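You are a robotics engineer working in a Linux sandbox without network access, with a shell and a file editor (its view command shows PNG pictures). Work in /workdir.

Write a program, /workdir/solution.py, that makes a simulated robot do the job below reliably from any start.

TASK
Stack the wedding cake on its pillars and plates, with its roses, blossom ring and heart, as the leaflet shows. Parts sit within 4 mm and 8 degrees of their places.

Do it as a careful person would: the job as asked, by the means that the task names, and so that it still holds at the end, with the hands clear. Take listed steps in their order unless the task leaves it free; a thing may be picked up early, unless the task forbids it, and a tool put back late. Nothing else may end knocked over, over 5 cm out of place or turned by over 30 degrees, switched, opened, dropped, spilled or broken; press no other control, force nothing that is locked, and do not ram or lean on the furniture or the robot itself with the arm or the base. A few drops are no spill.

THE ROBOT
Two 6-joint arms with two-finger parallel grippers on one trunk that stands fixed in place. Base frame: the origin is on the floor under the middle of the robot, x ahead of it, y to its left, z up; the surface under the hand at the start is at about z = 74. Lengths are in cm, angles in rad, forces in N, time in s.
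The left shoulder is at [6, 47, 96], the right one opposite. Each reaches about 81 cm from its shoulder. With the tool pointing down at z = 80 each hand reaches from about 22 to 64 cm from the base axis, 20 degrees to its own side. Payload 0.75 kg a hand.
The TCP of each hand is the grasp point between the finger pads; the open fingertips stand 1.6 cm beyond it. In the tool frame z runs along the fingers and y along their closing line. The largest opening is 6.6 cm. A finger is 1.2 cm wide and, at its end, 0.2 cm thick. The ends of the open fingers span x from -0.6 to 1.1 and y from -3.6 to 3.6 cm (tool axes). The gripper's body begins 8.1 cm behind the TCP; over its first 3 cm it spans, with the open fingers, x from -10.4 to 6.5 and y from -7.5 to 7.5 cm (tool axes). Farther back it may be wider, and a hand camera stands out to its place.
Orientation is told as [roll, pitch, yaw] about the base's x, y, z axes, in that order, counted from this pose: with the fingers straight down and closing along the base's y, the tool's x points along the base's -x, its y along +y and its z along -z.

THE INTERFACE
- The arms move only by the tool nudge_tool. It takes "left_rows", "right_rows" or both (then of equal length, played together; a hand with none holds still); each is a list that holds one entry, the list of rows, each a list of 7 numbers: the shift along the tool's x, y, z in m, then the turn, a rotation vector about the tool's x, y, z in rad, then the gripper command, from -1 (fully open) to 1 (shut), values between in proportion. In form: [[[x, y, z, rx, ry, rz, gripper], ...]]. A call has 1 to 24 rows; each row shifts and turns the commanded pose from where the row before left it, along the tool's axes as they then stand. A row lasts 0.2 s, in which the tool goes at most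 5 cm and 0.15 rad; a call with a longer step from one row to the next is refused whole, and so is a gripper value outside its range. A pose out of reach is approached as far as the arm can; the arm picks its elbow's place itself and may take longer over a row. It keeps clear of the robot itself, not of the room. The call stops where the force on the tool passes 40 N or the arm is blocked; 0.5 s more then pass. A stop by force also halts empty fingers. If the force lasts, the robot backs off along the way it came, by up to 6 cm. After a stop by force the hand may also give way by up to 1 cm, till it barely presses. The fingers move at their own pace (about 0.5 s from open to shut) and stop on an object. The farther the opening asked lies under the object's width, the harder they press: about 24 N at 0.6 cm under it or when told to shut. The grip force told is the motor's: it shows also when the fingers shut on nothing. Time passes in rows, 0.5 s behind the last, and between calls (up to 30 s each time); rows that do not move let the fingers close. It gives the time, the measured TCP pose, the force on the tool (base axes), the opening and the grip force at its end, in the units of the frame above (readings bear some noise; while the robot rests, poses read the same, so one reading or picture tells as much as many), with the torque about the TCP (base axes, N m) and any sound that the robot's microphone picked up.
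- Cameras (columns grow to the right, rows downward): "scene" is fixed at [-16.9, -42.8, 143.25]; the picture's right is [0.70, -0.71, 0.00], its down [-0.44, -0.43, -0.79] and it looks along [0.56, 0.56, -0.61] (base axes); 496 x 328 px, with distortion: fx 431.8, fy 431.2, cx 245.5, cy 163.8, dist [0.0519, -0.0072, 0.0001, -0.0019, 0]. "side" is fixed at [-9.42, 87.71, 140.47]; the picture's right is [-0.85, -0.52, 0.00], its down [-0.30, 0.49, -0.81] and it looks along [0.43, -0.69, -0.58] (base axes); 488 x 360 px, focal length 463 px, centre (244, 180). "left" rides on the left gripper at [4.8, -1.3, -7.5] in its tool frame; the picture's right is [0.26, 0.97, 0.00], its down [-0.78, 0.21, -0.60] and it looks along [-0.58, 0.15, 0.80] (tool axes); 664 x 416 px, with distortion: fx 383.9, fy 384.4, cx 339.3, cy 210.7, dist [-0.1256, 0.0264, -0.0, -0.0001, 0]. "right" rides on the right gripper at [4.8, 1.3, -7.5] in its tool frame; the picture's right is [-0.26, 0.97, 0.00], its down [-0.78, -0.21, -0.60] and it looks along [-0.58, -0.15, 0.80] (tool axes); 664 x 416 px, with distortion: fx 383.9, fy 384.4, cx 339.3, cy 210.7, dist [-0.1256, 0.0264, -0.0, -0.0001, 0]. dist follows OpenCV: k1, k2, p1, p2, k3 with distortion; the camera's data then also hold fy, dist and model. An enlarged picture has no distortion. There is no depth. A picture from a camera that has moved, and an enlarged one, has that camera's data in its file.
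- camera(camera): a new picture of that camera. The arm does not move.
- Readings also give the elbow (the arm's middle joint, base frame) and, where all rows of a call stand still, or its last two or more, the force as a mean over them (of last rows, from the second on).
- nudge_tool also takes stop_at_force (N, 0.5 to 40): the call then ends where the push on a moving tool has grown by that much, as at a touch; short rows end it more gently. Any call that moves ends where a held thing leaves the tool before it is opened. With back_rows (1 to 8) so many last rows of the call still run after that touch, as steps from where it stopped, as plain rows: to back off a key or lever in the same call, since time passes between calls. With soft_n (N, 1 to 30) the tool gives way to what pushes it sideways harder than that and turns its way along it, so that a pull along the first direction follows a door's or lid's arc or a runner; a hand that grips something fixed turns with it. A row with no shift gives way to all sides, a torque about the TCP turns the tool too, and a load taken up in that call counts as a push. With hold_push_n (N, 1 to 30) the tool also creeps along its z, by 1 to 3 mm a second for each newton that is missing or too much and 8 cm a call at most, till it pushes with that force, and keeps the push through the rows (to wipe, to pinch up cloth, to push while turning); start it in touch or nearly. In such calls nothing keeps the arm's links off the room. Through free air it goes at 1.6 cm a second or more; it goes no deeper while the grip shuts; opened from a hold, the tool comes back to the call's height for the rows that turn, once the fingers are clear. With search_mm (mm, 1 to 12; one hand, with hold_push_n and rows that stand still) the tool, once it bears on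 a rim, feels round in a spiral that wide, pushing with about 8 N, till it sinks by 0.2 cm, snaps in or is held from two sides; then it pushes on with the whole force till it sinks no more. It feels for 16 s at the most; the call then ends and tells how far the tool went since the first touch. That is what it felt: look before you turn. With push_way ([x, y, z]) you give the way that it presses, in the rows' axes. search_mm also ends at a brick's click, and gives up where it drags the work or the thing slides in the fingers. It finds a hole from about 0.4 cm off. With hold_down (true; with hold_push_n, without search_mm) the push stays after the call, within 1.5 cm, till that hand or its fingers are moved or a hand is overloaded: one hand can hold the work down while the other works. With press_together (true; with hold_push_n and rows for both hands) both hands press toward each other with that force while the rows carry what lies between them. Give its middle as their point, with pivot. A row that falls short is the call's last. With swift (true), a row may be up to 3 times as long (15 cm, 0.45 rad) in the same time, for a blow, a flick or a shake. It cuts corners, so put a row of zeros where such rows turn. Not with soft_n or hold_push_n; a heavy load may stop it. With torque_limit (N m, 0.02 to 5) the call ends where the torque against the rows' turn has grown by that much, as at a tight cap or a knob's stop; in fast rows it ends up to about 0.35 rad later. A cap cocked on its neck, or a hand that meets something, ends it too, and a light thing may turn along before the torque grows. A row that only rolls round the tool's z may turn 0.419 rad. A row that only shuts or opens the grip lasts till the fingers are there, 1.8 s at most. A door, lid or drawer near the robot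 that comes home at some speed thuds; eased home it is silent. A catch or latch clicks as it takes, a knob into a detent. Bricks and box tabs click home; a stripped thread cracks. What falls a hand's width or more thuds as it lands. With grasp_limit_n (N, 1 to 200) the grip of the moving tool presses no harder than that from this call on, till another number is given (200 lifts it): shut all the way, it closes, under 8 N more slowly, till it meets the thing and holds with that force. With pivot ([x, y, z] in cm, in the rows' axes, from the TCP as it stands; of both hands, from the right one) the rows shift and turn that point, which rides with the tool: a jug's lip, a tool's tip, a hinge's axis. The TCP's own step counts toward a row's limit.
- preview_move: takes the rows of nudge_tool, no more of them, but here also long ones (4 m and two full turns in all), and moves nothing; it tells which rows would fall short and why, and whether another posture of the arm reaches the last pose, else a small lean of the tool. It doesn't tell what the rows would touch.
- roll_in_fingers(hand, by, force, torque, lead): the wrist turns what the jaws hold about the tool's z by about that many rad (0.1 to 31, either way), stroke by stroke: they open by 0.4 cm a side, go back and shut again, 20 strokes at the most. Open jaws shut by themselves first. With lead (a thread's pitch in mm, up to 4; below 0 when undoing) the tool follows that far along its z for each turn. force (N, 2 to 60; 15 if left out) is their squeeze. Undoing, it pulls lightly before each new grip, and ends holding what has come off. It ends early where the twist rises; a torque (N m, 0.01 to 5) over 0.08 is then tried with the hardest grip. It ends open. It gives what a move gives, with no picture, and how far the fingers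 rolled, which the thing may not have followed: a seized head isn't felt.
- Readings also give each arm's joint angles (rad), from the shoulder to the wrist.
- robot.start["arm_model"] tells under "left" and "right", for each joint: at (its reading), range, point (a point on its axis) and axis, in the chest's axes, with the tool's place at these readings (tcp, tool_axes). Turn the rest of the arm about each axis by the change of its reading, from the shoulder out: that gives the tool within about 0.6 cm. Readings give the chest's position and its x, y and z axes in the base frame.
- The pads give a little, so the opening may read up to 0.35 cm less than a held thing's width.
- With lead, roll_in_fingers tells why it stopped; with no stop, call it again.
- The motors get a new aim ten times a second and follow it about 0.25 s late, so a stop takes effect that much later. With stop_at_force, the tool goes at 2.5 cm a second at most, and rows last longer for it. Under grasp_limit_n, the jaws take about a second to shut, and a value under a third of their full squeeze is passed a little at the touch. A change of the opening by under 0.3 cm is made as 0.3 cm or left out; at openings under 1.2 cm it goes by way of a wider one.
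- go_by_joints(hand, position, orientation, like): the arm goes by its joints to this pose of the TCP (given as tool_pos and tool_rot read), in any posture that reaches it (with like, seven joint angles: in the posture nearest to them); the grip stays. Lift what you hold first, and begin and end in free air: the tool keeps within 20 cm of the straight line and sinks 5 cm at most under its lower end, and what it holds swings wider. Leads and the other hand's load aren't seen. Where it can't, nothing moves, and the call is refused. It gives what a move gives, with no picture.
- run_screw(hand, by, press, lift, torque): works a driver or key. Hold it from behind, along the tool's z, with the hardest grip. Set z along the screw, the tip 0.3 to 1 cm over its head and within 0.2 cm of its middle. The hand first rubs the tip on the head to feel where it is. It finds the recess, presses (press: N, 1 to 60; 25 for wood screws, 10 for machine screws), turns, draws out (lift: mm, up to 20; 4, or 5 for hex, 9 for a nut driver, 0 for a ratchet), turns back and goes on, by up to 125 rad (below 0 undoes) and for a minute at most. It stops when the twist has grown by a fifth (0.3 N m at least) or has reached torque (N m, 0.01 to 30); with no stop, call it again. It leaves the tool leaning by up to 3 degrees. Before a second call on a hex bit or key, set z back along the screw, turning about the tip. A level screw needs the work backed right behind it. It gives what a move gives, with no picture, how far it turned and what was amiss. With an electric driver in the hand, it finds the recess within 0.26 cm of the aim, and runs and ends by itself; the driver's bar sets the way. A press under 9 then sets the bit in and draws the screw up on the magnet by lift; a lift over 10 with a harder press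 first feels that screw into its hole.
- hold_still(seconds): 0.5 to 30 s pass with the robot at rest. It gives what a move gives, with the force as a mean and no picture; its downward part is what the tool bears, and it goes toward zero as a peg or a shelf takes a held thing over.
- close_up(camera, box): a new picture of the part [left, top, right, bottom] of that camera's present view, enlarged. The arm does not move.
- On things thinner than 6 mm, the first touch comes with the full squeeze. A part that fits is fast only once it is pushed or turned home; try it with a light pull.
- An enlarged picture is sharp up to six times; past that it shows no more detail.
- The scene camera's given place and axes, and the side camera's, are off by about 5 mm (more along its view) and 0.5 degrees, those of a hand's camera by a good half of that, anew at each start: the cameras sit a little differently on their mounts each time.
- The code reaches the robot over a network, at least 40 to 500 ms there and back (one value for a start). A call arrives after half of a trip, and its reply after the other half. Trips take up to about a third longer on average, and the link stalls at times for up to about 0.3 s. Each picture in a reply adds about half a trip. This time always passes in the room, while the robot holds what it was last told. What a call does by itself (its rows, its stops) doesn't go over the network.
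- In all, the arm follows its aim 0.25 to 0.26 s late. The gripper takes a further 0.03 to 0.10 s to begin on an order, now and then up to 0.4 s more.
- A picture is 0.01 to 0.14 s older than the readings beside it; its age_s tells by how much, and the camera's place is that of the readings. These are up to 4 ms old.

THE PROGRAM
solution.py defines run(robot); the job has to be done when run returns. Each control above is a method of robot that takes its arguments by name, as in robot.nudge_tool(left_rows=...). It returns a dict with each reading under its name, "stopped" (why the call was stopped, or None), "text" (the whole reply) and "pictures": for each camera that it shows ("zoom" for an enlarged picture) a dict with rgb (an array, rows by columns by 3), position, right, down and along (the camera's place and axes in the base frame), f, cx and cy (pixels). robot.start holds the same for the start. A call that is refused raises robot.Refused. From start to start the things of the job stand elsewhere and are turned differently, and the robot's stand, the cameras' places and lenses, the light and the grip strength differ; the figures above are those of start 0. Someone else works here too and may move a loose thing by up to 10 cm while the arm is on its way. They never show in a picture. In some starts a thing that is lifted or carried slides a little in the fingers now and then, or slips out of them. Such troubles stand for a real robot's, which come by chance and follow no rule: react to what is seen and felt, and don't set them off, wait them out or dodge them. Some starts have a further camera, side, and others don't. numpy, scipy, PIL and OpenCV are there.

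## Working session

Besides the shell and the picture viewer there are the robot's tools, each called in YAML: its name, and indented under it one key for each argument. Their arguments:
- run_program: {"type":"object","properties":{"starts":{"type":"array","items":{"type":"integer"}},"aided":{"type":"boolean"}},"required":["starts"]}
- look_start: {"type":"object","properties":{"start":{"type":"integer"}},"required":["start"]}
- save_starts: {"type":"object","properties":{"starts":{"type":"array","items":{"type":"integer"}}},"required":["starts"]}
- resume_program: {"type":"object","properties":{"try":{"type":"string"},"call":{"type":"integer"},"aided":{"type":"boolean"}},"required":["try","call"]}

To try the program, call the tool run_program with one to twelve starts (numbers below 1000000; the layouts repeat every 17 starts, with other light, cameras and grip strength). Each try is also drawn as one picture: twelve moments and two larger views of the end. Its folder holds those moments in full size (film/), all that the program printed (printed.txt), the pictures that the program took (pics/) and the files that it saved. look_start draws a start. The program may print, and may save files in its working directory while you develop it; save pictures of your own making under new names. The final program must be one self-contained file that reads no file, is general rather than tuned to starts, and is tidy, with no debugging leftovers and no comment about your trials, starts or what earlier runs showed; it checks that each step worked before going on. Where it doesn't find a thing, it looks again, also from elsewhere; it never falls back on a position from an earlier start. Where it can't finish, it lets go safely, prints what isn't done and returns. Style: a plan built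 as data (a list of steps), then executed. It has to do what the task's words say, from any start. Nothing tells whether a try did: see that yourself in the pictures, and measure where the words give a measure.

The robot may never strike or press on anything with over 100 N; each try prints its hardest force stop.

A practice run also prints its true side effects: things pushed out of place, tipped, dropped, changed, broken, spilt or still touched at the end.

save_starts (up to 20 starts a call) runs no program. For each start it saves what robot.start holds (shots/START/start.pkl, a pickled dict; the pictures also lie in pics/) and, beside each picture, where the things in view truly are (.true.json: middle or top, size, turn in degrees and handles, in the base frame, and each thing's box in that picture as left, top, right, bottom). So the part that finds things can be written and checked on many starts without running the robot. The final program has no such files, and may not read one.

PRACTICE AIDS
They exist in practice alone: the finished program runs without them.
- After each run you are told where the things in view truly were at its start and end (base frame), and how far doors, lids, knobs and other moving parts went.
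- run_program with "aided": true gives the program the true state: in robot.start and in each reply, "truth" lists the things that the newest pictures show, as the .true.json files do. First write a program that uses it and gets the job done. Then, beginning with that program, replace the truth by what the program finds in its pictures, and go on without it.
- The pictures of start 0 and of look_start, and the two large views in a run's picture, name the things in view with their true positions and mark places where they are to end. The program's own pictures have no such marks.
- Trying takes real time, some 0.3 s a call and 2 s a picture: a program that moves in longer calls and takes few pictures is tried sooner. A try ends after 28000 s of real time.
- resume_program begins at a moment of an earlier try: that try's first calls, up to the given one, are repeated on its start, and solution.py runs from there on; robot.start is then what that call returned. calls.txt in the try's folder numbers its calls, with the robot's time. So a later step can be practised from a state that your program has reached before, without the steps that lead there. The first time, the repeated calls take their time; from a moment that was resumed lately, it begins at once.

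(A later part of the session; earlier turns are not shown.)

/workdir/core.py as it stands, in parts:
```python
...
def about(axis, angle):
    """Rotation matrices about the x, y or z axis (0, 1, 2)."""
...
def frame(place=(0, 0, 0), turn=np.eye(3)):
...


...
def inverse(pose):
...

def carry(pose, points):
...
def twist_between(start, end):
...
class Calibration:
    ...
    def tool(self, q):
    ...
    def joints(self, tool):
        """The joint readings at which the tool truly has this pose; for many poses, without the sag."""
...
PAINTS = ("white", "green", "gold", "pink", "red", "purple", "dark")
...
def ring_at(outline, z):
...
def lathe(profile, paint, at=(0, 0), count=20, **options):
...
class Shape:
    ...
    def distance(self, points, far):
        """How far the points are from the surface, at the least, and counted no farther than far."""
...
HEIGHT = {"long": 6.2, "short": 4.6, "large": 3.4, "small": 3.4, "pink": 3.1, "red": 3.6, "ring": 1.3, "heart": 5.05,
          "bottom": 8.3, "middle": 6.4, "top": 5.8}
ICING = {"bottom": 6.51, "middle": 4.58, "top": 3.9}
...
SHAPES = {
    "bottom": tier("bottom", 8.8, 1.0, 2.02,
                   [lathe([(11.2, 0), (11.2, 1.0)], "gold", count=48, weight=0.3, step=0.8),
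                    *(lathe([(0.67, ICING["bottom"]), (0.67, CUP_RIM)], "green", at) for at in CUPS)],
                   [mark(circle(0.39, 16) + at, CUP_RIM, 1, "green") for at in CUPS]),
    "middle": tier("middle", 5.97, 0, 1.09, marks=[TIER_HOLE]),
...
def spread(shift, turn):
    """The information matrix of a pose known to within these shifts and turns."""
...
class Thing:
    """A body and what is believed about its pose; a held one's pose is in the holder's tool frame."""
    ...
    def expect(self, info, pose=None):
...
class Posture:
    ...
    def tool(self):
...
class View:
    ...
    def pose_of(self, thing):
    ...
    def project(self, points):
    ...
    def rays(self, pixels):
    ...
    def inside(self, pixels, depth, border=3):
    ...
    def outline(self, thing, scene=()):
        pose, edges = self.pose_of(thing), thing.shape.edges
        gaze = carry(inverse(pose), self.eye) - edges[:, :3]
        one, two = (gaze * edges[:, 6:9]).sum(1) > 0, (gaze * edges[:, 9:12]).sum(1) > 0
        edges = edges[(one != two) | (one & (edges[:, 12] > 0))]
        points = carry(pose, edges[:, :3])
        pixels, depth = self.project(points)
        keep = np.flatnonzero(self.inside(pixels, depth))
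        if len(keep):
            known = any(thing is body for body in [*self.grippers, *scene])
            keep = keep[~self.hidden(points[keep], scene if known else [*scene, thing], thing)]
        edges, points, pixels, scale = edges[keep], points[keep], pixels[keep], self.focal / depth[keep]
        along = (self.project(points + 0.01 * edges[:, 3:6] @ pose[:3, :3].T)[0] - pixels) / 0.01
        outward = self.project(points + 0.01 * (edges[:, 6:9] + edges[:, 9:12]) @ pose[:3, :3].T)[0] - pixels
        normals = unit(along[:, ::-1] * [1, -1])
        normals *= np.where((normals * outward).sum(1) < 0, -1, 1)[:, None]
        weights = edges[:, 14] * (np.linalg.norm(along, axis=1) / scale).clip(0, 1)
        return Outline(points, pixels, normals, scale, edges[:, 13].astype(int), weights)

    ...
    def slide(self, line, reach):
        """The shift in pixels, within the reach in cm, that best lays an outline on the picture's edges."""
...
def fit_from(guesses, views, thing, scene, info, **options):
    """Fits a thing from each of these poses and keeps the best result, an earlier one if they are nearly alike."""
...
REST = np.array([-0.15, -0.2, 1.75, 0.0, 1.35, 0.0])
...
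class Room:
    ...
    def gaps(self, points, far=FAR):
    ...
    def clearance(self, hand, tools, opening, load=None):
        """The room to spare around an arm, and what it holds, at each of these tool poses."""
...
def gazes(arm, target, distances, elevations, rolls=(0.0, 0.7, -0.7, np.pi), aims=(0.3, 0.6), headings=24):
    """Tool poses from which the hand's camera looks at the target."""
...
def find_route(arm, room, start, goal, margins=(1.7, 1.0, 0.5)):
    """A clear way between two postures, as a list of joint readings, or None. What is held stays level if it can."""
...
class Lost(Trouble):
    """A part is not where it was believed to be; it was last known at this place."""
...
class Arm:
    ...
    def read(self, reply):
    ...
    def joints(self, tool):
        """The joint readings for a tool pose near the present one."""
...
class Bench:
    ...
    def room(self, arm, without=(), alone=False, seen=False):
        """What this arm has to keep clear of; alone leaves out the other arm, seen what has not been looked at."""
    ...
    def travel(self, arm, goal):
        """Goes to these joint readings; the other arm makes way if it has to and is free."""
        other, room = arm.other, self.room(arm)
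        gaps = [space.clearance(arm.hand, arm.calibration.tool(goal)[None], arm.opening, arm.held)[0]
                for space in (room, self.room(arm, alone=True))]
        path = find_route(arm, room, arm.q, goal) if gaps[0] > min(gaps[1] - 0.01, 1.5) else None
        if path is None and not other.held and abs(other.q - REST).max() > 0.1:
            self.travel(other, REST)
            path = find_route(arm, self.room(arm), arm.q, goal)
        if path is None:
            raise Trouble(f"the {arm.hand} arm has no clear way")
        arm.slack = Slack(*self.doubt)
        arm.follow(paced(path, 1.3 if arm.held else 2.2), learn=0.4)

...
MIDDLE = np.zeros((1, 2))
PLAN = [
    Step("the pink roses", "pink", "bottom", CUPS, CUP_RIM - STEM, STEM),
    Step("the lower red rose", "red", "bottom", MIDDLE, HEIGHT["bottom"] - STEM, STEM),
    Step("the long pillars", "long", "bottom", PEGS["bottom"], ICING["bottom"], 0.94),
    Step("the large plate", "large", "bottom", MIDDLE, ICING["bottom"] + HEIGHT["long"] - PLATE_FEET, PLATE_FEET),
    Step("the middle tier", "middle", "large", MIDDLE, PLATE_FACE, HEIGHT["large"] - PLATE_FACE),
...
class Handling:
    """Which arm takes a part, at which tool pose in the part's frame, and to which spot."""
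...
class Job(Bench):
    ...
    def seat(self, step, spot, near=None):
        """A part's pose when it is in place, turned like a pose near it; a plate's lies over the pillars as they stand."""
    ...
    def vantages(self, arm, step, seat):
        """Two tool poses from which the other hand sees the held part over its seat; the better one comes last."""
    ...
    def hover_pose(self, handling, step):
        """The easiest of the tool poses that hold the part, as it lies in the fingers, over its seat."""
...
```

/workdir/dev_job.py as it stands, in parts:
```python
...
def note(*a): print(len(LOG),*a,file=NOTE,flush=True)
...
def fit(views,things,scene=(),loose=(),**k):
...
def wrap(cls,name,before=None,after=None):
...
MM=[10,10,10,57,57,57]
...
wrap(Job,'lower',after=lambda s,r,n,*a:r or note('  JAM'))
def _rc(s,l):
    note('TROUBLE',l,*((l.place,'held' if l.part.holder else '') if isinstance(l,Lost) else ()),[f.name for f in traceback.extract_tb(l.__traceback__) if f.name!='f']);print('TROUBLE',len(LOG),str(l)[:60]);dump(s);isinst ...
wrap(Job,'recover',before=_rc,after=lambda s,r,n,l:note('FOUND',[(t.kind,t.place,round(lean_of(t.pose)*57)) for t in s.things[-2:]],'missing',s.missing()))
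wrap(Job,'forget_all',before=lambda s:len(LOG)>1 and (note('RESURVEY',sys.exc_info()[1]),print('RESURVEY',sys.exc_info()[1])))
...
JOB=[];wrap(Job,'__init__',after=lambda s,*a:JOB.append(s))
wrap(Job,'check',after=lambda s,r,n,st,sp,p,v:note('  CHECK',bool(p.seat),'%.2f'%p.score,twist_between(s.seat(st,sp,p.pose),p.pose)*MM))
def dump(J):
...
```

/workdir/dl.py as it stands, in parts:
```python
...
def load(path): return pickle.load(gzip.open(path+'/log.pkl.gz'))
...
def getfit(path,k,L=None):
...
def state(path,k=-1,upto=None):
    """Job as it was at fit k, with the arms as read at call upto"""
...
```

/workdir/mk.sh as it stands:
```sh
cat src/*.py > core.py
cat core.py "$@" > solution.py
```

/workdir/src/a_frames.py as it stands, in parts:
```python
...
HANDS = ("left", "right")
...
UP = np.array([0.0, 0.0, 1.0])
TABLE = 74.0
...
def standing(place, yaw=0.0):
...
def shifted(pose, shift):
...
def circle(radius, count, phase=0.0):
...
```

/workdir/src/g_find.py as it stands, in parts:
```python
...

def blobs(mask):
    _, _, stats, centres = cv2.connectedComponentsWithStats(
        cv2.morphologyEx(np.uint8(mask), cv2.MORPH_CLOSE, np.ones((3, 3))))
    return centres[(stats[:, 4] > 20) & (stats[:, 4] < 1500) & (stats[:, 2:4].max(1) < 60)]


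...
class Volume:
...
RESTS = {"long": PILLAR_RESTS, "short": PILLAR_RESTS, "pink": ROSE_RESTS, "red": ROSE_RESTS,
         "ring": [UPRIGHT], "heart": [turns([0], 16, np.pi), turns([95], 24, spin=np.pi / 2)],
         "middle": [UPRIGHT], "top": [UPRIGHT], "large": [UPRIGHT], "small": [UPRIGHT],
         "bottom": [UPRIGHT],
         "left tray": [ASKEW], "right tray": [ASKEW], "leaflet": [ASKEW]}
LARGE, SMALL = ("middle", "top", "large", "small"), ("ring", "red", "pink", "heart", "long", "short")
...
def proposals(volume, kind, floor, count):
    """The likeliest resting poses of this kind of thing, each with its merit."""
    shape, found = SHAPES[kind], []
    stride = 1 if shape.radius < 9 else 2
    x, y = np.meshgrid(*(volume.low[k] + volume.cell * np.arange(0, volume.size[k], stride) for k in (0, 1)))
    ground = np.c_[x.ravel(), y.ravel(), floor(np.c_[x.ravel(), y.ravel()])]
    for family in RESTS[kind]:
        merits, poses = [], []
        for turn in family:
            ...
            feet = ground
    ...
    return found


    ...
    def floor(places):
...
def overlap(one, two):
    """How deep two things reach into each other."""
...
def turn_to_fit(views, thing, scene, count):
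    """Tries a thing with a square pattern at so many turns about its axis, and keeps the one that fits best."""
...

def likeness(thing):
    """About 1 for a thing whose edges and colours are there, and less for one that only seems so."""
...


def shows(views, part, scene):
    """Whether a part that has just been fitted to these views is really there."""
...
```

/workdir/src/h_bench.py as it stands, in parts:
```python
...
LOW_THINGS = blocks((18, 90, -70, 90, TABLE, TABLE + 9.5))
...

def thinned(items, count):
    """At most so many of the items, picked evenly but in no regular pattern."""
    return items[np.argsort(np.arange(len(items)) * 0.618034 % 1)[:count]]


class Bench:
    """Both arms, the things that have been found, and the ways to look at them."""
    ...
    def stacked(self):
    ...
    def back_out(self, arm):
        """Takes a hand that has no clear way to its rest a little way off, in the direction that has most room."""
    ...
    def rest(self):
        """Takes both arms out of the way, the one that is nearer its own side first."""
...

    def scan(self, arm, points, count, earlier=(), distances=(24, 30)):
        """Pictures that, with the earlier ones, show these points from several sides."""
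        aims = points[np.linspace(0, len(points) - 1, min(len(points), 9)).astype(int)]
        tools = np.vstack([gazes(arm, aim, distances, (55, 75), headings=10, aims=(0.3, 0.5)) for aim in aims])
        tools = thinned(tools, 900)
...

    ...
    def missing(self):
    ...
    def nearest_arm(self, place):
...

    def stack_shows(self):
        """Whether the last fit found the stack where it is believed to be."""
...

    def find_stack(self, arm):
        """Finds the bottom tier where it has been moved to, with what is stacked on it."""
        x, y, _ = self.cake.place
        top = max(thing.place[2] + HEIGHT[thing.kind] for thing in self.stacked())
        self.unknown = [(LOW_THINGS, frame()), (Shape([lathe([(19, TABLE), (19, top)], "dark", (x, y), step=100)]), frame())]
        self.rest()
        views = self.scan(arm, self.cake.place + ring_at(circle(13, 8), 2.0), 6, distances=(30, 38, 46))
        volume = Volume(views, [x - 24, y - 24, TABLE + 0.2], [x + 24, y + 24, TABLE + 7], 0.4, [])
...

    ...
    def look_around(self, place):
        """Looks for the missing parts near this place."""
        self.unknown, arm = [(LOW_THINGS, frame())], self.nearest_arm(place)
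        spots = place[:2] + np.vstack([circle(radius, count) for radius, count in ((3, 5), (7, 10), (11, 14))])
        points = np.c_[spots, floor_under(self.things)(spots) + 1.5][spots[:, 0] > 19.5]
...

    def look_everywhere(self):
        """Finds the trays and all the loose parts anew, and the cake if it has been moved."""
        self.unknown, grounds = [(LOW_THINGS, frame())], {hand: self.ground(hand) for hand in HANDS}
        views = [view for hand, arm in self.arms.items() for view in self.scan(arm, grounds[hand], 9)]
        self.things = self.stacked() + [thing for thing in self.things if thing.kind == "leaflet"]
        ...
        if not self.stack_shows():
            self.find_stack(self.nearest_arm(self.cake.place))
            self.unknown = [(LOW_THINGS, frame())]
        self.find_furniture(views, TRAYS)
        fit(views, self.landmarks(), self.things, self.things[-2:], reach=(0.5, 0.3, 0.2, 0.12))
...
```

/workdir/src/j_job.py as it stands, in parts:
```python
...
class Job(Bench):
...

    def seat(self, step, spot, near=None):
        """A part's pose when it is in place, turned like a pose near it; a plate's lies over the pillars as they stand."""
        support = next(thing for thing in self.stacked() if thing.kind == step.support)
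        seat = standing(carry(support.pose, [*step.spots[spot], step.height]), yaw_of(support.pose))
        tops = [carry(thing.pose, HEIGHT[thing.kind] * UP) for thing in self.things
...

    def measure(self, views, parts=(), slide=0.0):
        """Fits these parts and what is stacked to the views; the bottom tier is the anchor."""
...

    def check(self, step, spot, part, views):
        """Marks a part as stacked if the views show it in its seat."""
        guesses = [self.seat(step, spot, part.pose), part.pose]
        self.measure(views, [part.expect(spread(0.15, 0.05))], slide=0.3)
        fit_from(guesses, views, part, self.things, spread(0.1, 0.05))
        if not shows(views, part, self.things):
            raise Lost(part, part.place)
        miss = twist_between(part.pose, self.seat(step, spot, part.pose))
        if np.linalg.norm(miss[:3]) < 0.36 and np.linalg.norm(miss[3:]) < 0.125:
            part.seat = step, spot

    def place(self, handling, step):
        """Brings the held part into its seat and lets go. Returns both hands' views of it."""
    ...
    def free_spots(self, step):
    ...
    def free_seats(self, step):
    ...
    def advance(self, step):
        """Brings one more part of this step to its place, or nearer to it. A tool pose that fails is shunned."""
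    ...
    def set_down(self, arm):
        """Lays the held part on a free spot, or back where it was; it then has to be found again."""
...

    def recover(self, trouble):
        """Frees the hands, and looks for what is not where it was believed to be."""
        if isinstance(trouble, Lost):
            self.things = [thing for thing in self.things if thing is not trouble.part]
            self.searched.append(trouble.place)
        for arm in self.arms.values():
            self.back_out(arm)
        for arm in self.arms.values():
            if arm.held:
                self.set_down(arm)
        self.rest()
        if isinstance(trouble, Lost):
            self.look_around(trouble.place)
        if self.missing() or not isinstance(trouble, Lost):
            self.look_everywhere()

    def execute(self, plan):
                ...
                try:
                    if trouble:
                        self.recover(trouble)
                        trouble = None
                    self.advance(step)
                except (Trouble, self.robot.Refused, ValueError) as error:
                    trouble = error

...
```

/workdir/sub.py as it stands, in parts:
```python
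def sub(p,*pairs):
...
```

```bash
cd /workdir; cat > t55.py <<'E'
from dl import *
for path,k,upto in(('runs/022_start34',17,146),('runs/022_start48',2,250)):
    J=state(path,k,upto);L,R=J.arms['left'],J.arms['right']
    part=[t for t in getfit(path,k)[1]][0];part=min((t for t in J.things if t.kind=='pink' and not t.seat),key=lambda t:np.linalg.norm(t.place-part.place))
    part.pose=frame([0,0,2.3],about(1,np.pi+0.5));part.holder='right';R.held=part
    for a in(L,R): print(a.hand,a.tool()[:3,3],a.tool()[:3,2],a.q,a.opening,J.room(a).clearance(a.hand,a.tool()[None],a.opening),J.room(a,alone=True).clearance(a.hand,a.tool()[None],a.opening))
    print('to rest',find_route(L,J.room(L),L.q,REST) is not None,find_route(L,J.room(L,alone=True),L.q,REST) is not None)
    print([n for n,_,_ in load(path)[0][upto-3:upto+1]],[list(k) for n,k,_ in load(path)[0][upto-3:upto+1]])
E
python t55.py
```

```text
left [ 39.92  52.59 107.27] [ 0.2   0.02 -0.98] [-0.16 -0.18  1.74  0.01  1.35  0.01] 6.6 [2.5] [2.5]
right [37.47  7.39 86.76] [ 0.07  0.49 -0.87] [ 0.96  0.78  1.11  0.31  0.83 -0.62] 2.46 [2.5] [2.5]
to rest True True
['nudge_tool', 'nudge_tool', 'nudge_tool', 'nudge_tool'] [['right_rows'], ['left_rows'], ['right_rows'], ['right_rows']]
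left [49.14 59.74 89.74] [-0.04 -0.12 -0.99] [-0.35  0.45  1.5   0.13  1.31 -2.25] 6.6 [2.5] [2.5]
right [31.81 11.83 86.74] [ 0.41  0.29 -0.86] [ 1.26  0.86  0.95 -0.36  0.91  0.73] 2.61 [2.5] [2.5]
to rest True True
['nudge_tool', 'nudge_tool', 'nudge_tool', 'nudge_tool'] [['right_rows', 'grasp_limit_n'], ['right_rows'], ['right_rows'], ['right_rows']]
```

```bash
cd /workdir; cat > t55.py <<'E'
from dl import *
for path,k,upto in(('runs/022_start34',17,146),('runs/022_start48',2,250)):
    J=state(path,k,upto);L,R=J.arms['left'],J.arms['right']
    part=[t for t in getfit(path,k)[1]][0];part=min((t for t in J.things if t.kind=='pink' and not t.seat),key=lambda t:np.linalg.norm(t.place-part.place))
    LOG=load(path)[0];n=[i for i in range(upto) if 'grasp_limit_n' in LOG[i][1]][-1];q=R.q;R.read(LOG[n][2]);part.pose=inverse(R.tool())@part.pose;R.q=q
    part.holder='right';R.held=part
    spot=3 if '34' in path else 2;h=Handling(R,part,None,0,0,spot,None);st=PLAN[0]
    hov=J.hover_pose(h,st);print('off hover',twist_between(R.tool(),hov))
    for tool in J.vantages(R,st,J.seat(st,spot,hov@part.pose)):
        print(tool[:3,3],[J.room(L,alone=a).clearance('left',tool[None],L.opening) for a in(0,1)],[find_route(L,J.room(L),L.q,L.calibration.joints(tool),[m]) is not None for m in(1.7,1,.5)])
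E
python t55.py
```

```text
off hover [-0.04  0.01  0.    0.    0.01  0.  ]
[41.72  9.99 86.04] [array([1.46]), array([2.07])] [True, True, True]
[33.65 10.4  86.27] [array([2.26]), array([2.26])] [True, True, True]
off hover [-0.32  0.21  0.12  0.01  0.01  0.  ]
[36.36 12.14 86.09] [array([1.35]), array([1.87])] [True, True, True]
[30.8  17.11 85.4 ] [array([2.28]), array([2.5])] [True, True, True]
```

```bash
cd /workdir; cp core.py /tmp/core_old.py; cat > /tmp/e.py <<'E'
from sub import sub
sub('src/h_bench.py',
('''        path = find_route(arm, room, arm.q, goal) if gaps[0] > min(gaps[1] - 0.01, 1.5) else None
''','''        path = find_route(arm, room, arm.q, goal) if gaps[0] > min(gaps[1] - 0.01, 0.8 if other.held else 1.5) else None
'''))
sub('src/d_vision.py',
('''        keep = np.flatnonzero(self.inside(pixels, depth))
        if len(keep):
''','''        keep = self.inside(pixels, depth)
        for tier in scene if thing.kind == "ring" else ():
            if tier.kind == "top":  # the ring's bore cannot be told from a socket that stands in it
                apart_from = tier.shape.distance(carry(inverse(self.pose_of(tier)), points), 1.0) > 0.9
                keep &= apart_from | (edges[:, 13] != PAINTS.index("dark"))
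        keep = np.flatnonzero(keep)
        if len(keep):
'''))
E
PYTHONPATH=. python /tmp/e.py; sh mk.sh dev_job.py; cat t52.py; grep -A30 "PICK ring" runs/022_start35/notes.txt | cut -c1-200; python t52.py runs/022_start35 127 128 129 130
```

```text
from dl import *
path=sys.argv[1];L=load(path);ims=[]
for k in map(int,sys.argv[2:]):
    views,things,scene,loose,kw=getfit(path,k,L);fit(views,things,scene,loose,**kw);p=things[-1]
    for v in views[-2:]:
        c,d=v.project(carry(v.pose_of(p),p.shape.centre));r=(p.shape.radius+0.8)*v.focal/d
        ims.append(draw(v,things,scene,z=160/r,box=[c[0]-r,c[1]-r,c[0]+r,c[1]+r],gamma=0.6))
grid(ims,cols=4)
634 PICK ring left [27.26 39.02 74.81] lean 1 tilt 0  spot 0 gap 1.6
638    fit#124 1 rin 0.78/12 moved [-0.54 -0.27 -0.23  0.15  0.07  0.26] slack [ 0.03  0.02  1.31 -0.01 -0.01 -0.  ]
639      glide [-1.02 -0.41 -3.82  0.16  0.94 -0.17]
641      settle 3 [0.26 0.64 0.22]
642      glide [-0.18 -0.74 -1.13 -0.05  0.22 -0.24]
643   shut 3.77
644      glide [ 0.97  0.26  0.97 -0.14 -0.05 -0.08]
651    fit#125 3 top 0.63/26 rin 0.62/30 moved [ 0.93 -0.11 -1.12  1.    3.02 -0.28] slack [ 1.87 -1.84  0.2   0.07 -0.1  -0.  ]
651    fit#126 3 top 0.62/27 rin 0.62/30 moved [-0.09 -0.    0.09  0.28 -0.27 -0.04] slack [ 1.72 -1.95  0.    0.05 -0.13  0.01]
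651   regain 0.62 slid [ 0.48  0.04 -1.09] [ 1.33  2.77 -0.52]
654      settle 3 [ 0.26 -0.65 -0.92]
656    fit#127 3 top 0.65/27 rin 0.65/30 moved [-0.13 -0.04  0.14  0.16 -0.02 -0.33] slack [ 1.26 -1.86  0.13  0.03 -0.11  0.01]
656    observe 0.65 [ 0.02 -0.52 23.25 -0.04  0.1  -0.  ]
657      glide [ 0.58  0.02 -1.14  0.14  0.1   0.07]
659    fit#128 2 top 0.46/10 rin 0.61/21 moved [-1.33 -0.33  1.22  2.09 -3.36  0.28] slack [ 0.81 -0.3  -0.72  0.04 -0.11  0.01]
659    observe 0.61 [-0.08 -0.34  9.98 -4.11 -0.06 -0.  ]
660      glide [-0.01  0.11 -0.28  0.05  0.03  0.01]
662    fit#129 2 top 0.53/18 rin 0.51/12 moved [-3.53  0.31 -0.84  1.86 -4.92 -0.39] slack [ 0.83 -0.21 -2.49  0.05 -0.11  0.01]
662    observe 0.51 [ 3.47 -4.53  0.   -9.31 -1.21 -0.  ]
664      glide [-1.12 -0.44  0.25 -0.03  0.25 -0.06]
666    fit#130 2 top 0.65/19 rin 0.69/9 moved [ 0.22  0.28 -1.28  1.03 -0.54  0.22] slack [ 1.61 -0.98 -2.71  0.01  0.12  0.01]
666   CHECK False 0.65 [  2.76  -4.75  -2.13 -11.38  -0.31  -0.  ]
666 PICK ring left [ 38.16  14.57 100.19] lean 11 tilt 15  spot 0 gap 1.6
670    fit#131 1 rin 0.34/4 moved [-4.56  4.83  0.04 -0.01 -0.01  0.46] slack [ 0.26 -0.28 -0.22 -0.   -0.   -0.  ]
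670 TROUBLE a part (ring) is not where it should be [ 38.16  14.57 100.19]  ['execute', 'advance', 'pick']
693    fit#132 7 bot 0.38/231 lef 0.54/52 rig 0.64/76 lar 0.57/44 mid 0.53/58 sho 0.61/12 moved [ 0.  0.  0.  0. -0.  0.] slack [-0.47  0.57 -1.9  -0.15 -0.21 -0.02]
709 EVERYWHERE
754    fit#133 18 bot 0.48/310 lar 0.56/20 mid 0.62/17 moved [ 0.  0.  0.  0. -0.  0.] slack [ 0.01  0.26 -0.13  0.12  0.19 -0.13]
754    fit#134 18 bot 0.48/311 lar 0.55/21 mid 0.53/17 lef 0.71/283 rig 0.72/249 moved [ 1.78 -4.68 -0.07  0.01  0.01  0.16] slack [-1.25 -1.4  -0.05  0.11  0.01 -0.09]
792 FOUND [('right tray', array([ 37.88, -11.83,  73.99]), 0), ('heart', array([42.36, -2.84, 75.55]), 84)] missing ['ring']
792 TROUBLE a part for the blossom ring was not found ['execute', 'advance', 'choose']
794 EVERYWHERE
839    fit#135 18 bot 0.48/308 lar 0.55/21 mid 0.65/17 moved [ 0.  0.  0.  0. -0.  0.] slack [-0.48 -0.65 -0.15  0.07 -0.04 -0.05]
839    fit#136 18 bot 0.48/309 lar 0.53/21 mid 0.50/17 lef 0.71/283 rig 0.72/249 moved [ 1.69 -4.69 -0.08 -0.    0.02  0.14] slack [-1.35 -1.17 -0.1   0.06 -0.12 -0.1 ]
877 FOUND [('right tray', array([ 37.87, -11.83,  73.99]), 0), ('heart', array([42.36, -2.8 , 75.55]), 87)] missing ['ring']
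877 TROUBLE a part for the blossom ring was not found ['execute', 'advance', 'choose']
880 EVERYWHERE
925    fit#137 18 bot 0.48/308 lar 0.55/22 mid 0.62/17 moved [ 0.  0.  0.  0. -0.  0.] slack [ 0.45  0.02 -0.34  0.08  0.19 -0.19]
925    fit#138 18 bot 0.48/307 lar 0.54/22 mid 0.49/17 lef 0.71/283 rig 0.72/249 moved [ 1.69 -4.68 -0.08  0.    0.02  0.14] slack [-1.2  -1.3  -0.07  0.01 -0.04 -0.19]
962 FOUND [('right tray', array([ 37.87, -11.83,  73.99]), 0), ('heart', array([42.39, -2.85, 75.55]), 88)] missing ['ring']
962 TROUBLE a part for the blossom ring was not found ['execute', 'advance', 'choose']
964 EVERYWHERE
1009    fit#139 18 bot 0.47/306 lar 0.56/21 mid 0.62/17 moved [ 0.  0.  0.  0. -0.  0.] slack [ 0.4   0.04 -0.07  0.08  0.18 -0.16]
1009    fit#140 18 bot 0.47/306 lar 0.54/21 mid 0.52/18 lef 0.71/283 rig 0.72/248 moved [ 1.79 -4.68 -0.07  0.01  0.01  0.17] slack [-1.01 -1.54 -0.1   0.05 -0.06 -0.13]
1046 FOUND [('right tray', array([ 37.88, -11.83,  73.99]), 0), ('heart', array([42.43, -3.01, 75.73]), 92)] missing ['ring']
1046 TROUBLE a part for the blossom ring was not found ['execute', 'advance', 'choose']
1048 EVERYWHERE
1093    fit#141 18 bot 0.48/306 lar 0.55/21 mid 0.64/17 moved [ 0.  0.  0.  0. -0.  0.] slack [-0.14 -0.14 -0.15  0.09  0.12 -0.11]
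1093    fit#142 18 bot 0.47/307 lar 0.55/22 mid 0.50/17 lef 0.72/282 rig 0.72/248 moved [ 1.67 -4.71 -0.09  0.01  0.01  0.14] slack [-1.43 -1.33 -0.12  0.04 -0.12 -0.1 ]
1120 FOUND [('right tray', array([ 37.87, -11.83,  73.99]), 0), ('heart', array([42.36, -2.85, 75.38]), 88)] missing ['ring']
1120 TROUBLE a part for the blossom ring was not found ['execute', 'advance', 'choose']
1122 EVERYWHERE
1167    fit#143 18 bot 0.48/309 lar 0.56/21 mid 0.65/17 moved [ 0.  0.  0.  0. -0.  0.] slack [ 0.03  0.01 -0.19  0.12  0.16 -0.08]
```

View /workdir/view/a.png

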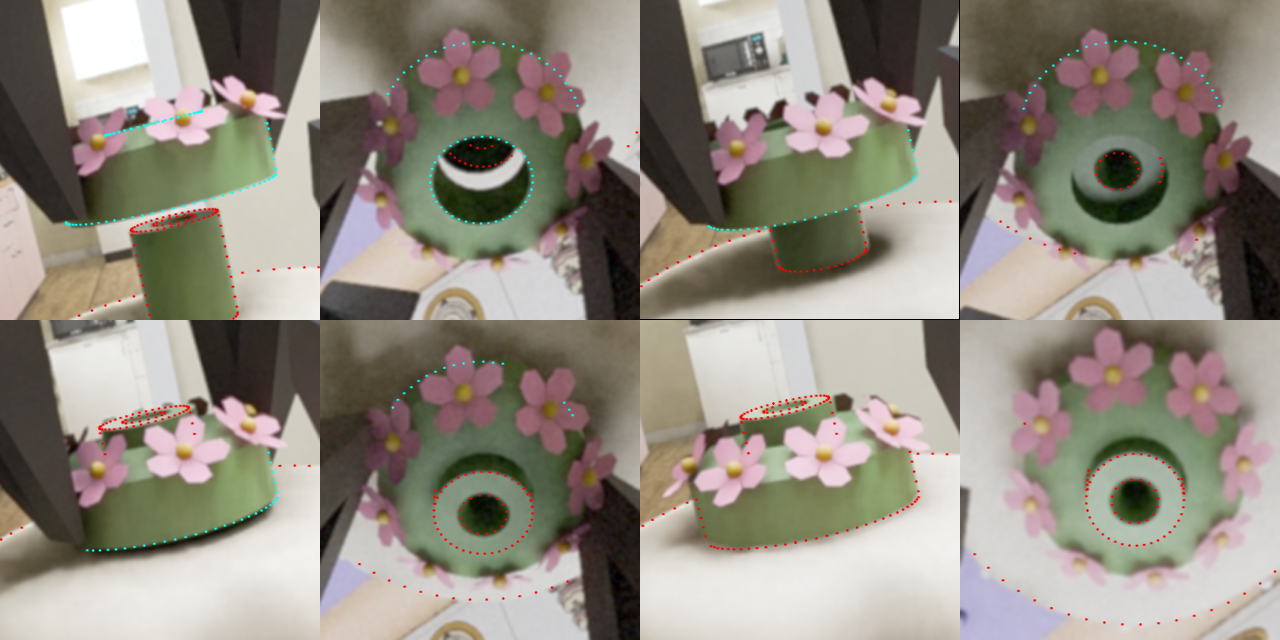

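```bash
cd /workdir; for f in runs/01[6-9]*/notes.txt runs/02*/notes.txt; do awk -v f=$f '/PICK/{p=$0} /TROUBLE/ && /held/{print f, "|", substr(p,1,50), "|", substr($0,1,150)}' $f; done; grep -c "CHECK False" runs/019*/notes.txt runs/02*/notes.txt | grep -v ":0"; grep -h "CHECK False" runs/019*/notes.txt runs/02*/notes.txt; grep -h -c JAM runs/019*/notes.txt runs/02*/notes.txt | tr '\n' ' '; cat src/b_solids.py | sed -n 60,121p
```

```text
runs/019_start4/notes.txt | 369 PICK middle left [38.57 48.04 74.84] lean 0 ti | 382 TROUBLE a part (middle) is not where it should be [36.48 36.61 88.92] held ['execute', 'advance', 'place', 'bring', 'travel', 'follow', 'send']
runs/020_start32/notes.txt | 373 PICK middle left [48.49 40.42 74.64] lean 5 ti | 383 TROUBLE a part (middle) is not where it should be [48.97 40.26 83.01] held ['execute', 'advance', 'pick', 'glide', 'follow', 'send']
runs/020_start32/notes.txt:1
runs/022_start35/notes.txt:1
runs/022_start37/notes.txt:1
699   CHECK False 0.59 [-0.26 -1.28 -1.89 -8.95  1.57 -0.  ]
666   CHECK False 0.65 [  2.76  -4.75  -2.13 -11.38  -0.31  -0.  ]
499   CHECK False 0.52 [-1.82 -3.33 -0.65 -8.43  5.02  0.  ]
1 1 0 0 0 0 5 2 1 0 0 0 0 0 0 0 0 1 0 1 0 0 0 0 0 def oblong(x0, x1, y0, y1):
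    return np.array([[x0, y0], [x1, y0], [x1, y1], [x0, y1]], float)


def block(x0, x1, y0, y1, z0, z1, paint, **options):
    return Solid([ring_at(oblong(x0, x1, y0, y1), z) for z in (z0, z1)], paint, **options)


def mark(outline, z, facing, paint, weight=1.0):
    """The rim of a hole in a level face that looks up (facing 1) or down (-1)."""
    ring = ring_at(outline, z)
    normal = np.tile(facing * UP, (len(ring), 1))
    return edge_samples(ring, np.roll(ring, -1, 0), normal, normal, np.ones(len(ring)), paint, weight, 0.2)


class Shape:
    def __init__(self, solids, marks=()):
        self.solids = solids
        edges = np.vstack([solid.edges for solid in solids] + list(marks))
        self.edges = edges[edges[:, 14] > 0]
        self.centres = np.array([solid.centre for solid in solids])
        self.radii = np.array([solid.radius for solid in solids])
        self.corners = np.vstack([solid.rings.reshape(-1, 3) for solid in solids])
        self.centre = (self.corners.min(0) + self.corners.max(0)) / 2
        self.radius = np.linalg.norm(self.corners - self.centre, axis=1).max()
        self.skin = edges[np.unique(np.round(edges[:, :3] / (0.3 + 0.12 * self.radius)), axis=0, return_index=True)[1], :3]

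    def distance(self, points, far):
        """How far the points are from the surface, at the least, and counted no farther than far."""
        gaps = np.full(len(points), far, np.float32)
        for solid in self.solids:
            near = np.flatnonzero((abs(points - solid.centre) < solid.half + far).all(1))
            if len(near):
                gaps[near] = np.minimum(gaps[near], (points[near] @ solid.normals.T - solid.offsets).max(1))
        return gaps

    def hides(self, eye, points, margin):
        rays, towards = points - eye, self.centres - eye
        lengths = np.linalg.norm(rays, axis=1)[:, None]
        along = rays @ towards.T / lengths
        grown = self.radii + abs(margin)
        close = ((towards ** 2).sum(1) - along ** 2 < grown ** 2) & (along - grown < lengths) & (along > -grown)
        hidden = np.zeros(len(points), bool)
        for index in np.flatnonzero(close.any(0)):
            some = np.flatnonzero(close[:, index] & ~hidden)
            hidden[some] = self.solids[index].hides(eye, points[some], margin)
        return hidden


class Hoop(Shape):
    """A shape that can be seen through along its upright bore."""

    def __init__(self, solids, marks, bore):
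        super().__init__(solids, marks)
        self.bore = bore

    def hides(self, eye, points, margin):
        rays = points - eye
        shares = (np.array([[0], [self.corners[:, 2].max()]]) - eye[2]) / np.where(abs(rays[:, 2]) < 1e-9, 1e-9, rays[:, 2])
        mouths = eye[:2] + shares.clip(0, 1)[..., None] * rays[:, :2]
        return super().hides(eye, points, margin) & (np.linalg.norm(mouths, axis=-1).max(0) > self.bore)
```

```bash
cd /workdir; grep -B32 -A14 "CHECK False" runs/020_start32/notes.txt | cut -c1-190; grep -B22 -A16 "CHECK False" runs/022_start37/notes.txt | cut -c1-190
```

```text
654    fit#120 3 sma 0.66/18 mid 0.46/4 top 0.71/36 moved [-0.13 -0.1   0.19  0.11 -0.07 -0.08] slack [-1.51 -1.71 -0.98 -0.39  0.05  0.  ]
654    observe 0.71 [ 0.66  0.09 28.14 -0.11 -0.23  0.27]
655      glide [-0.24 -0.41 -1.25 -0.11 -0.03  0.08]
657    fit#121 2 sma 0.66/6 mid 0.47/4 top 0.68/16 moved [-0.58 -0.43  0.36  0.34 -1.02 -0.57] slack [-1.27 -2.02 -1.79 -0.36  0.04  0.  ]
657    observe 0.68 [ 0.8   1.3  15.9   1.18 -0.53  0.37]
658      glide [ 0.02  0.56 -0.97  0.12  0.03  0.09]
660    fit#122 2 sma 0.64/4 mid 0.53/4 top 0.65/17 moved [ 0.09  0.05 -0.03 -0.21  0.21 -0.14] slack [-1.53 -2.45 -1.81 -0.37  0.07  0.01]
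660    observe 0.65 [ 0.16 -0.52  1.59  0.84 -0.52  0.48]
662      glide [ 0.09 -1.27  1.85 -0.17 -0.37 -0.09]
664    fit#123 2 sma 0.64/4 mid 0.49/4 top 0.74/24 moved [-0.19 -0.92 -2.64  0.26  0.31  0.41] slack [-1.49 -2.28 -0.99 -0.41  0.07  0.  ]
664   CHECK True 0.73 [ 0.07 -1.2  -0.94  1.36 -0.22  0.45]
665 PICK ring left [24.32 27.52 74.78] lean 2 tilt 0  spot 0 gap 1.6
668    fit#124 1 rin 0.83/12 moved [ 0.32 -0.51 -0.17  0.49  0.16  0.1 ] slack [-0.03  0.05  0.24 -0.   -0.   -0.  ]
669      glide [-0.06 -1.95  1.14 -0.21  0.06 -0.33]
670      settle 2 [ 1.    0.44 -0.64]
671      glide [-1.64 -0.4  -0.55 -0.1   0.25 -0.12]
672   shut 3.77
673      glide [ 0.54  0.34  0.38  0.07  0.03 -0.05]
683    fit#125 3 sma 0.48/6 top 0.60/31 rin 0.66/19 moved [ 0.13  0.28 -0.57 -0.43  1.29 -0.23] slack [-2.1   1.49  0.2   0.46 -0.15  0.03]
683    fit#126 3 sma 0.51/6 top 0.59/31 rin 0.66/19 moved [ 0.27 -0.11 -0.43  0.06  0.18 -0.07] slack [-2.33  1.7  -0.27  0.54 -0.08  0.03]
683   regain 0.66 slid [ 0.21  0.12 -0.99] [-0.4   1.49 -0.51]
687      settle 4 [ 0.17  0.08 -0.9 ]
689    fit#127 3 sma 0.55/5 top 0.63/31 rin 0.71/17 moved [-0.2  -0.18  0.15  0.31 -0.37 -0.14] slack [-2.24  1.36 -0.46  0.54 -0.1   0.03]
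689    observe 0.71 [ 0.59  0.32 23.11  0.33 -0.54 -0.  ]
690      glide [ 0.36 -1.11 -1.12  0.1   0.08  0.05]
692    fit#128 2 top 0.62/11 rin 0.63/20 moved [ 0.65 -0.15  0.22  1.81  4.75  0.06] slack [-2.68  1.5  -2.    0.53 -0.06  0.03]
692    observe 0.63 [ 0.41  1.05  9.84 -4.84 -0.23 -0.  ]
693      glide [ 0.38  0.4  -0.15  0.13  0.13 -0.3 ]
695    fit#129 2 top 0.61/18 rin 0.51/8 moved [-0.81  0.47 -0.35  0.11  1.63 -0.04] slack [-2.59  1.24 -2.71  0.51 -0.05  0.03]
695    observe 0.51 [ 0.31  2.12  0.42 -6.53  0.2   0.  ]
697      glide [-0.62 -0.67  0.59  0.17  0.02  0.2 ]
699    fit#130 2 top 0.63/19 rin 0.69/9 moved [-0.41 -1.94 -0.36  4.04  0.27 -0.35] slack [-2.9   1.04 -3.64  0.43 -0.09  0.03]
699   CHECK False 0.59 [-0.26 -1.28 -1.89 -8.95  1.57 -0.  ]
699 PICK ring left [ 35.1    4.97 100.21] lean 9 tilt 0  spot 0 gap 1.6
702    fit#131 1 rin 0.68/7 moved [ 2.06  0.78  1.06  2.61 -0.05 -0.07] slack [-0.19 -0.07 -1.53 -0.01  0.   -0.  ]
703      glide [-0.2  -1.3   0.91  0.03 -0.05 -0.07]
704      settle 2 [-0.2   0.27  0.43]
705      glide [-0.08 -0.4  -1.02  0.2   0.21 -0.25]
706   shut 3.74
707      glide [ 0.14 -0.68  1.79 -0.2   0.09 -0.1 ]
717    fit#132 3 sma 0.41/3 top 0.61/30 rin 0.65/25 moved [-0.71  0.43 -0.58 -0.66 -6.08 -0.18] slack [-1.33  0.18 -0.09  0.19 -0.23 -0.01]
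717    fit#133 3 sma 0.39/3 top 0.61/30 rin 0.65/24 moved [-0.08 -0.2  -0.16  1.05 -0.69 -0.08] slack [-1.2   0.05  0.04  0.2   0.08 -0.  ]
717   regain 0.65 slid [ 0.1   0.34 -0.29] [-0.78 -6.12 -0.94]
718      glide [-0.61  0.31 -1.13 -0.08  0.35 -0.44]
720      settle 3 [ 0.31 -0.18 -0.41]
722    fit#134 3 sma 0.44/3 top 0.58/32 rin 0.74/18 moved [-0.15 -0.09  0.08  0.77 -0.48 -0.12] slack [-1.13  0.23  0.04  0.23  0.1  -0.  ]
722    observe 0.74 [ 0.41  0.36 23.91  0.45 -0.7  -0.  ]
470   CHECK True 0.69 [ 1.03 -1.06  1.35 -0.25 -0.69 -0.45]
470 PICK red left [25.11 26.24 74.89] lean 0 tilt 30  spot 0 gap 1.6
474    fit#77 1 red 0.31/3 moved [-2.17  0.51 -0.02  0.01 -0.03 -0.08] slack [ 0.12 -0.03  0.11 -0.    0.    0.  ]
475      glide [-2.42  0.93 -3.44  0.52  0.5  -0.03]
478      settle 4 [0.34 0.72 0.36]
479      glide [-0.83 -0.74 -0.95  0.06  0.12 -0.18]
480   shut 3.22
481      glide [1.41 0.43 0.94 0.11 0.1  0.04]
488    fit#78 3 mid 0.78/66 red 0.62/21 moved [ 1.69  1.85 -1.92 -1.86  2.79  1.76] slack [-0.31  0.46 -1.48 -0.16  0.04 -0.17]
488    fit#79 3 mid 0.78/66 red 0.62/21 moved [-0.01  0.01 -0.02  0.   -0.08  0.2 ] slack [-0.32  0.38 -1.78 -0.14  0.01 -0.16]
488   regain 0.62 slid [ 0.58  0.4  -1.25] [-2.19  2.87  2.5 ]
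490      settle 2 [ 0.34 -0.04  1.57]
492    fit#80 3 mid 0.78/64 red 0.61/22 moved [ 0.08  0.01  0.15 -0.34 -0.52  0.25] slack [-0.55  0.17 -1.58 -0.16  0.01 -0.17]
492    observe 0.61 [ 0.2  -0.23 18.53 -0.54  0.19 -0.  ]
493      glide [-0.21  0.35 -0.42  0.06 -0.12  0.22]
495    fit#81 2 mid 0.73/29 red 0.43/6 moved [ 0.66  0.09  0.4  -0.83  0.12  0.59] slack [-0.75  0.45 -1.74 -0.15  0.11 -0.14]
495    fit#82 2 mid 0.73/29 red 0.50/4 moved [ 2.8  -0.14 -0.63 -0.75  5.63  0.65] slack [-0.62  0.5  -1.67 -0.15  0.11 -0.14]
495    fit#83 2 mid 0.73/29 red 0.53/5 moved [ 0.34  0.23 -0.13 -0.37  1.    0.39] slack [-0.6   0.52 -1.65 -0.15  0.12 -0.14]
495   regain 0.53 slid [ 0.23 -0.48  1.11] [-1.14 -7.05  1.42]
495    observe 0.53 [-2.04 -3.32  0.02 -6.79  4.24 -0.  ]
497      glide [-0.12  1.28  0.48  0.32 -0.02  0.22]
499    fit#84 2 mid 0.71/27 red 0.51/5 moved [ 0.14 -0.06 -0.74 -1.61  0.74  0.33] slack [-0.42  0.37 -1.66 -0.14  0.15 -0.16]
499   CHECK False 0.52 [-1.82 -3.33 -0.65 -8.43  5.02  0.  ]
499 PICK red left [34.59 10.17 92.2 ] lean 10 tilt 30  spot 0 gap 1.6
505    fit#85 1 red 0.26/3 moved [ 2.44 -0.34  0.03  0.02 -0.01  0.17] slack [-0.14  0.02 -0.18 -0.    0.01  0.  ]
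506      glide [ 0.55  0.6   1.09 -0.38 -0.2   0.32]
508      settle 3 [-0.51 -0.78  0.13]
509      glide [ 0.43 -0.23  0.71 -0.   -0.01 -0.1 ]
510   shut 3.16
511      glide [-0.79 -0.58  1.58  0.25 -0.   -0.53]
520    fit#86 3 mid 0.76/71 red 0.63/21 moved [-3.05  0.08 -2.33  0.25 -9.55  1.62] slack [-0.15  1.07 -2.19  0.07 -0.19  0.02]
520    fit#87 3 mid 0.76/71 red 0.63/21 moved [ 0.03  0.01 -0.04  0.47 -0.1   1.18] slack [-0.11  1.1  -2.21  0.05 -0.15  0.03]
520   regain 0.63 slid [ 0.96 -0.09 -4.26] [ 1.43 -9.85  3.96]
521      glide [ 0.01 -1.17 -0.28 -0.18  0.08 -0.4 ]
524      settle 4 [-0.37 -0.03 -0.94]
526    fit#88 3 mid 0.75/67 red 0.63/20 moved [0.1  0.06 0.3  0.2  0.02 0.87] slack [-0.25  1.04 -2.17  0.06 -0.09  0.02]
526    observe 0.63 [-0.63 -0.36 15.69  0.14  0.13  0.  ]
527      glide [-0.45  0.39  0.13 -0.05 -0.1   0.13]
529    fit#89 2 mid 0.71/36 red 0.34/5 moved [-0.36 -0.12  0.73 -0.59  0.28  0.19] slack [-0.67  1.12 -2.24  0.1  -0.01 -0.01]
```

```bash
cd /workdir; cat > /tmp/e.py <<'E'
from sub import sub
sub('src/h_bench.py',
('''def thinned(items, count):
    """At most so many of the items, picked evenly but in no regular pattern."""
    return items[np.argsort(np.arange(len(items)) * 0.618034 % 1)[:count]]


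''',''),
('''    def scan(self, arm, points, count, earlier=(), distances=(24, 30)):''','''    def scan(self, arm, points, count, earlier=(), distances=(24, 30), elevations=(55, 75)):'''),
('''gazes(arm, aim, distances, (55, 75), headings''','''gazes(arm, aim, distances, elevations, headings'''),
('''        x, y, _ = self.cake.place
        top = max(thing.place[2] + HEIGHT[thing.kind] for thing in self.stacked())
        self.unknown = [(LOW_THINGS, frame()), (Shape([lathe([(19, TABLE), (19, top)], "dark", (x, y), step=100)]), frame())]
        self.rest()
''','''        x, y, _ = self.cake.place
        self.beware(19)
        self.rest()
'''),
('''    def stack_shows(self):''','''    def beware(self, radius=9):
        """Allows for things that are not known: low ones all over the table, and ones on the stack or this near it."""
        top = max(thing.place[2] + HEIGHT[thing.kind] for thing in self.stacked()) + 5
        column = Shape([lathe([(radius, TABLE), (radius, top)], "dark", self.cake.place[:2], step=100)])
        self.unknown = [(LOW_THINGS, frame()), (column, frame())]

    def stack_shows(self):'''),
('''        self.unknown, arm = [(LOW_THINGS, frame())], self.nearest_arm(place)
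        spots =''','''        self.beware()
        arm = self.nearest_arm(place)
        spots ='''),
('''        self.unknown, grounds = [(LOW_THINGS, frame())], {hand: self.ground(hand) for hand in HANDS}
''','''        self.beware()
        grounds = {hand: self.ground(hand) for hand in HANDS}
'''),
('''            self.find_stack(self.nearest_arm(self.cake.place))
            self.unknown = [(LOW_THINGS, frame())]
''','''            self.find_stack(self.nearest_arm(self.cake.place))
            self.beware()
'''))
sub('src/g_find.py',
('''def blobs(mask):''','''def thinned(items, count):
    """At most so many of the items, picked evenly but in no regular pattern."""
    return items[np.argsort(np.arange(len(items)) * 0.618034 % 1)[:count]]


def blobs(mask):'''),
('''    ground = np.c_[x.ravel(), y.ravel(), floor(np.c_[x.ravel(), y.ravel()])]
''','''    ground = np.c_[x.ravel(), y.ravel(), floor(np.c_[x.ravel(), y.ravel()])]
    ground = ground[ground[:, 2] < TABLE + ICING["bottom"]]
'''),
('''def likeness(thing):''','''def edge_proposals(views, scene, kind, spots, count):
    """The resting poses around these spots in which a part's outline best meets the edges in one of the views."""
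    shape, found = SHAPES[kind], []
    for view, spot, turn in itertools.product(views, spots, thinned(np.vstack(RESTS[kind][:3]), 44)):
        thing = Thing(kind, frame(spot - [*turn[:2] @ shape.centre, (shape.corners @ turn[2]).min()], turn))
        line = view.outline(thing, scene)
        if len(line.weights) > 8:
            ray, middle = view.rays(view.project(thing.middle)[0] + view.slide(line, 3.0)), thing.middle - view.eye
            thing.pose = shifted(thing.pose, ray * middle[2] / ray[2] - middle)
            fit([view], [thing], scene, [thing.expect(spread([0.3, 0.3, 0.05], 0.1))], reach=(0.25, 0.12), steady=True)
            found.append(thing)
    found.sort(key=lambda thing: -thing.score * np.sqrt(thing.seen))
    free = (thing.pose for thing in found if all(overlap(thing, other) < 0.9 for other in scene))
    return list(itertools.islice(free, count))


def likeness(thing):'''))
sub('src/j_job.py',
('''    def seat(self, step, spot, near=None):''','''    def support(self, step):
        return next(thing for thing in self.stacked() if thing.kind == step.support)

    def seat(self, step, spot, near=None):'''),
('''        support = next(thing for thing in self.stacked() if thing.kind == step.support)
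        seat = standing''','''        support = self.support(step)
        seat = standing'''),
('''    def check(self, step, spot, part, views):
        """Marks a part as stacked if the views show it in its seat."""
''','''    def sits(self, step, spot, part):
        miss = twist_between(part.pose, self.seat(step, spot, part.pose))
        return np.linalg.norm(miss[:3]) < 0.36 and np.linalg.norm(miss[3:]) < 0.125

    def check(self, step, spot, part, views):
        """Marks a part as stacked if the views show it in its seat."""
'''),
('''        if not shows(views, part, self.things):
            raise Lost(part, part.place)
        miss = twist_between(part.pose, self.seat(step, spot, part.pose))
        if np.linalg.norm(miss[:3]) < 0.36 and np.linalg.norm(miss[3:]) < 0.125:
            part.seat = step, spot
''','''        if not (shows(views, part, self.things) and self.sits(step, spot, part)):
            raise Lost(part, part.place)
        part.seat = step, spot
'''),
('''    def recover(self, trouble):
        """Frees the hands, and looks for what is not where it was believed to be."""
        if isinstance(trouble, Lost):
            self.things = [thing for thing in self.things if thing is not trouble.part]
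            self.searched.append(trouble.place)
        for arm in self.arms.values():
            self.back_out(arm)
        for arm in self.arms.values():
            if arm.held:
                self.set_down(arm)
        self.rest()
        if isinstance(trouble, Lost):
            self.look_around(trouble.place)
        if self.missing() or not isinstance(trouble, Lost):
            self.look_everywhere()
''','''    def look_on_cake(self, step):
        """Looks for a missing part of this step in the free seats, and then beside them."""
        support, height = self.support(step), step.height if step.kind in LARGE else ICING[step.support]
        spots = carry(support.pose, ring_at(np.vstack([MIDDLE, circle(support.shape.radius / 2, 6)]), height))
        self.beware()
        views = [view for arm in self.arms.values()
                 for view in self.scan(arm, spots + 1.5 * UP, 3, distances=(18, 24), elevations=(25, 45, 65))]
        self.unknown = []
        self.measure(views, slide=0.5)
        spins = standing((0, 0, 0), np.arange(8 if step.kind == "heart" else 1) * np.pi / 8)
        seats = [seat @ spin for seat in self.free_seats(step).values() for spin in spins]
        part = Thing(step.kind, frame())
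        for beside in (False, True):
            guesses = edge_proposals(views[::3], self.things, step.kind, spots, 12) if beside else seats
            if guesses:
                fit_from(guesses, views, part, self.things, spread(0.3, 0.15) if beside else spread(0.1, 0.05))
                if step.kind in LARGE:
                    turn_to_fit(views, part, self.things, 7)
                if shows(views, part, self.things):
                    part.seat = next(((step, spot) for spot in self.free_spots(step) if self.sits(step, spot, part)), None)
                    return self.things.append(part)

    def recover(self, step, trouble):
        """Frees the hands, and looks for what is not where it was believed to be."""
        for arm in self.arms.values():
            self.back_out(arm)
        for arm in self.arms.values():
            if arm.held:
                self.set_down(arm)
        self.rest()
        if isinstance(trouble, Lost):
            self.things.remove(trouble.part)
            self.searched.append(trouble.place)
            if np.linalg.norm((trouble.place - self.cake.place)[:2]) < 11:
                self.look_on_cake(step)
            if self.missing():
                self.look_around(trouble.place)
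        if self.missing() or not isinstance(trouble, Lost):
            self.look_everywhere()
            if step.kind in self.missing():
                self.look_on_cake(step)
'''),
('''                    if trouble:
                        self.recover(trouble)
                        trouble = None
                    self.advance(step)
''','''                    if trouble:
                        self.recover(step, trouble)
                        trouble = None
                    if self.free_spots(step):
                        self.advance(step)
'''))
sub('dev_job.py',("def _rc(s,l):","def _rc(s,st,l):"),("after=lambda s,r,n,l:note('FOUND'","after=lambda s,r,n,st,l:note('FOUND'"),
("wrap(Job,'check',after=lambda s,r,n,st,sp,p,v:note('  CHECK',bool(p.seat),'%.2f'%p.score,twist_between(s.seat(st,sp,p.pose),p.pose)*MM))",
"wrap(Job,'sits',after=lambda s,r,n,st,sp,p:note('  CHECK',r,'%.2f'%p.score,twist_between(s.seat(st,sp,p.pose),p.pose)*MM))\nwrap(Job,'look_on_cake',before=lambda s,st:note('ON CAKE'))"))
E
PYTHONPATH=. python /tmp/e.py; sh mk.sh dev_job.py; python -c "import core"; grep -n "def standing" -A6 src/a_frames.py; grep -n "def ring_at" -A4 src/*.py;  grep -n "def circle" -A4 src/*.py; grep -n "def lathe" -A6 src/*.py
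```

```text
54:def standing(place, yaw=0.0):
55-    return frame(place, about(2, yaw))
56-
57-
58-def pointing(place, axis):
59-    """A frame whose z runs along the axis and whose y is level."""
60-    axis = unit(np.asarray(axis, float))
src/b_solids.py:52:def ring_at(outline, z):
src/b_solids.py-53-    return np.c_[outline, np.full(len(outline), z)]
src/b_solids.py-54-
src/b_solids.py-55-
src/b_solids.py-56-def lathe(profile, paint, at=(0, 0), count=20, **options):
src/a_frames.py:107:def circle(radius, count, phase=0.0):
src/a_frames.py-108-    angles = phase + 2 * np.pi * np.arange(count) / count
src/a_frames.py-109-    return radius * np.c_[np.cos(angles), np.sin(angles)]
src/a_frames.py-110-
src/a_frames.py-111-
src/b_solids.py:56:def lathe(profile, paint, at=(0, 0), count=20, **options):
src/b_solids.py-57-    return Solid([ring_at(circle(radius, count) + at, z) for radius, z in profile], paint, **options)
src/b_solids.py-58-
src/b_solids.py-59-
src/b_solids.py-60-def oblong(x0, x1, y0, y1):
src/b_solids.py-61-    return np.array([[x0, y0], [x1, y0], [x1, y1], [x0, y1]], float)
src/b_solids.py-62-
```

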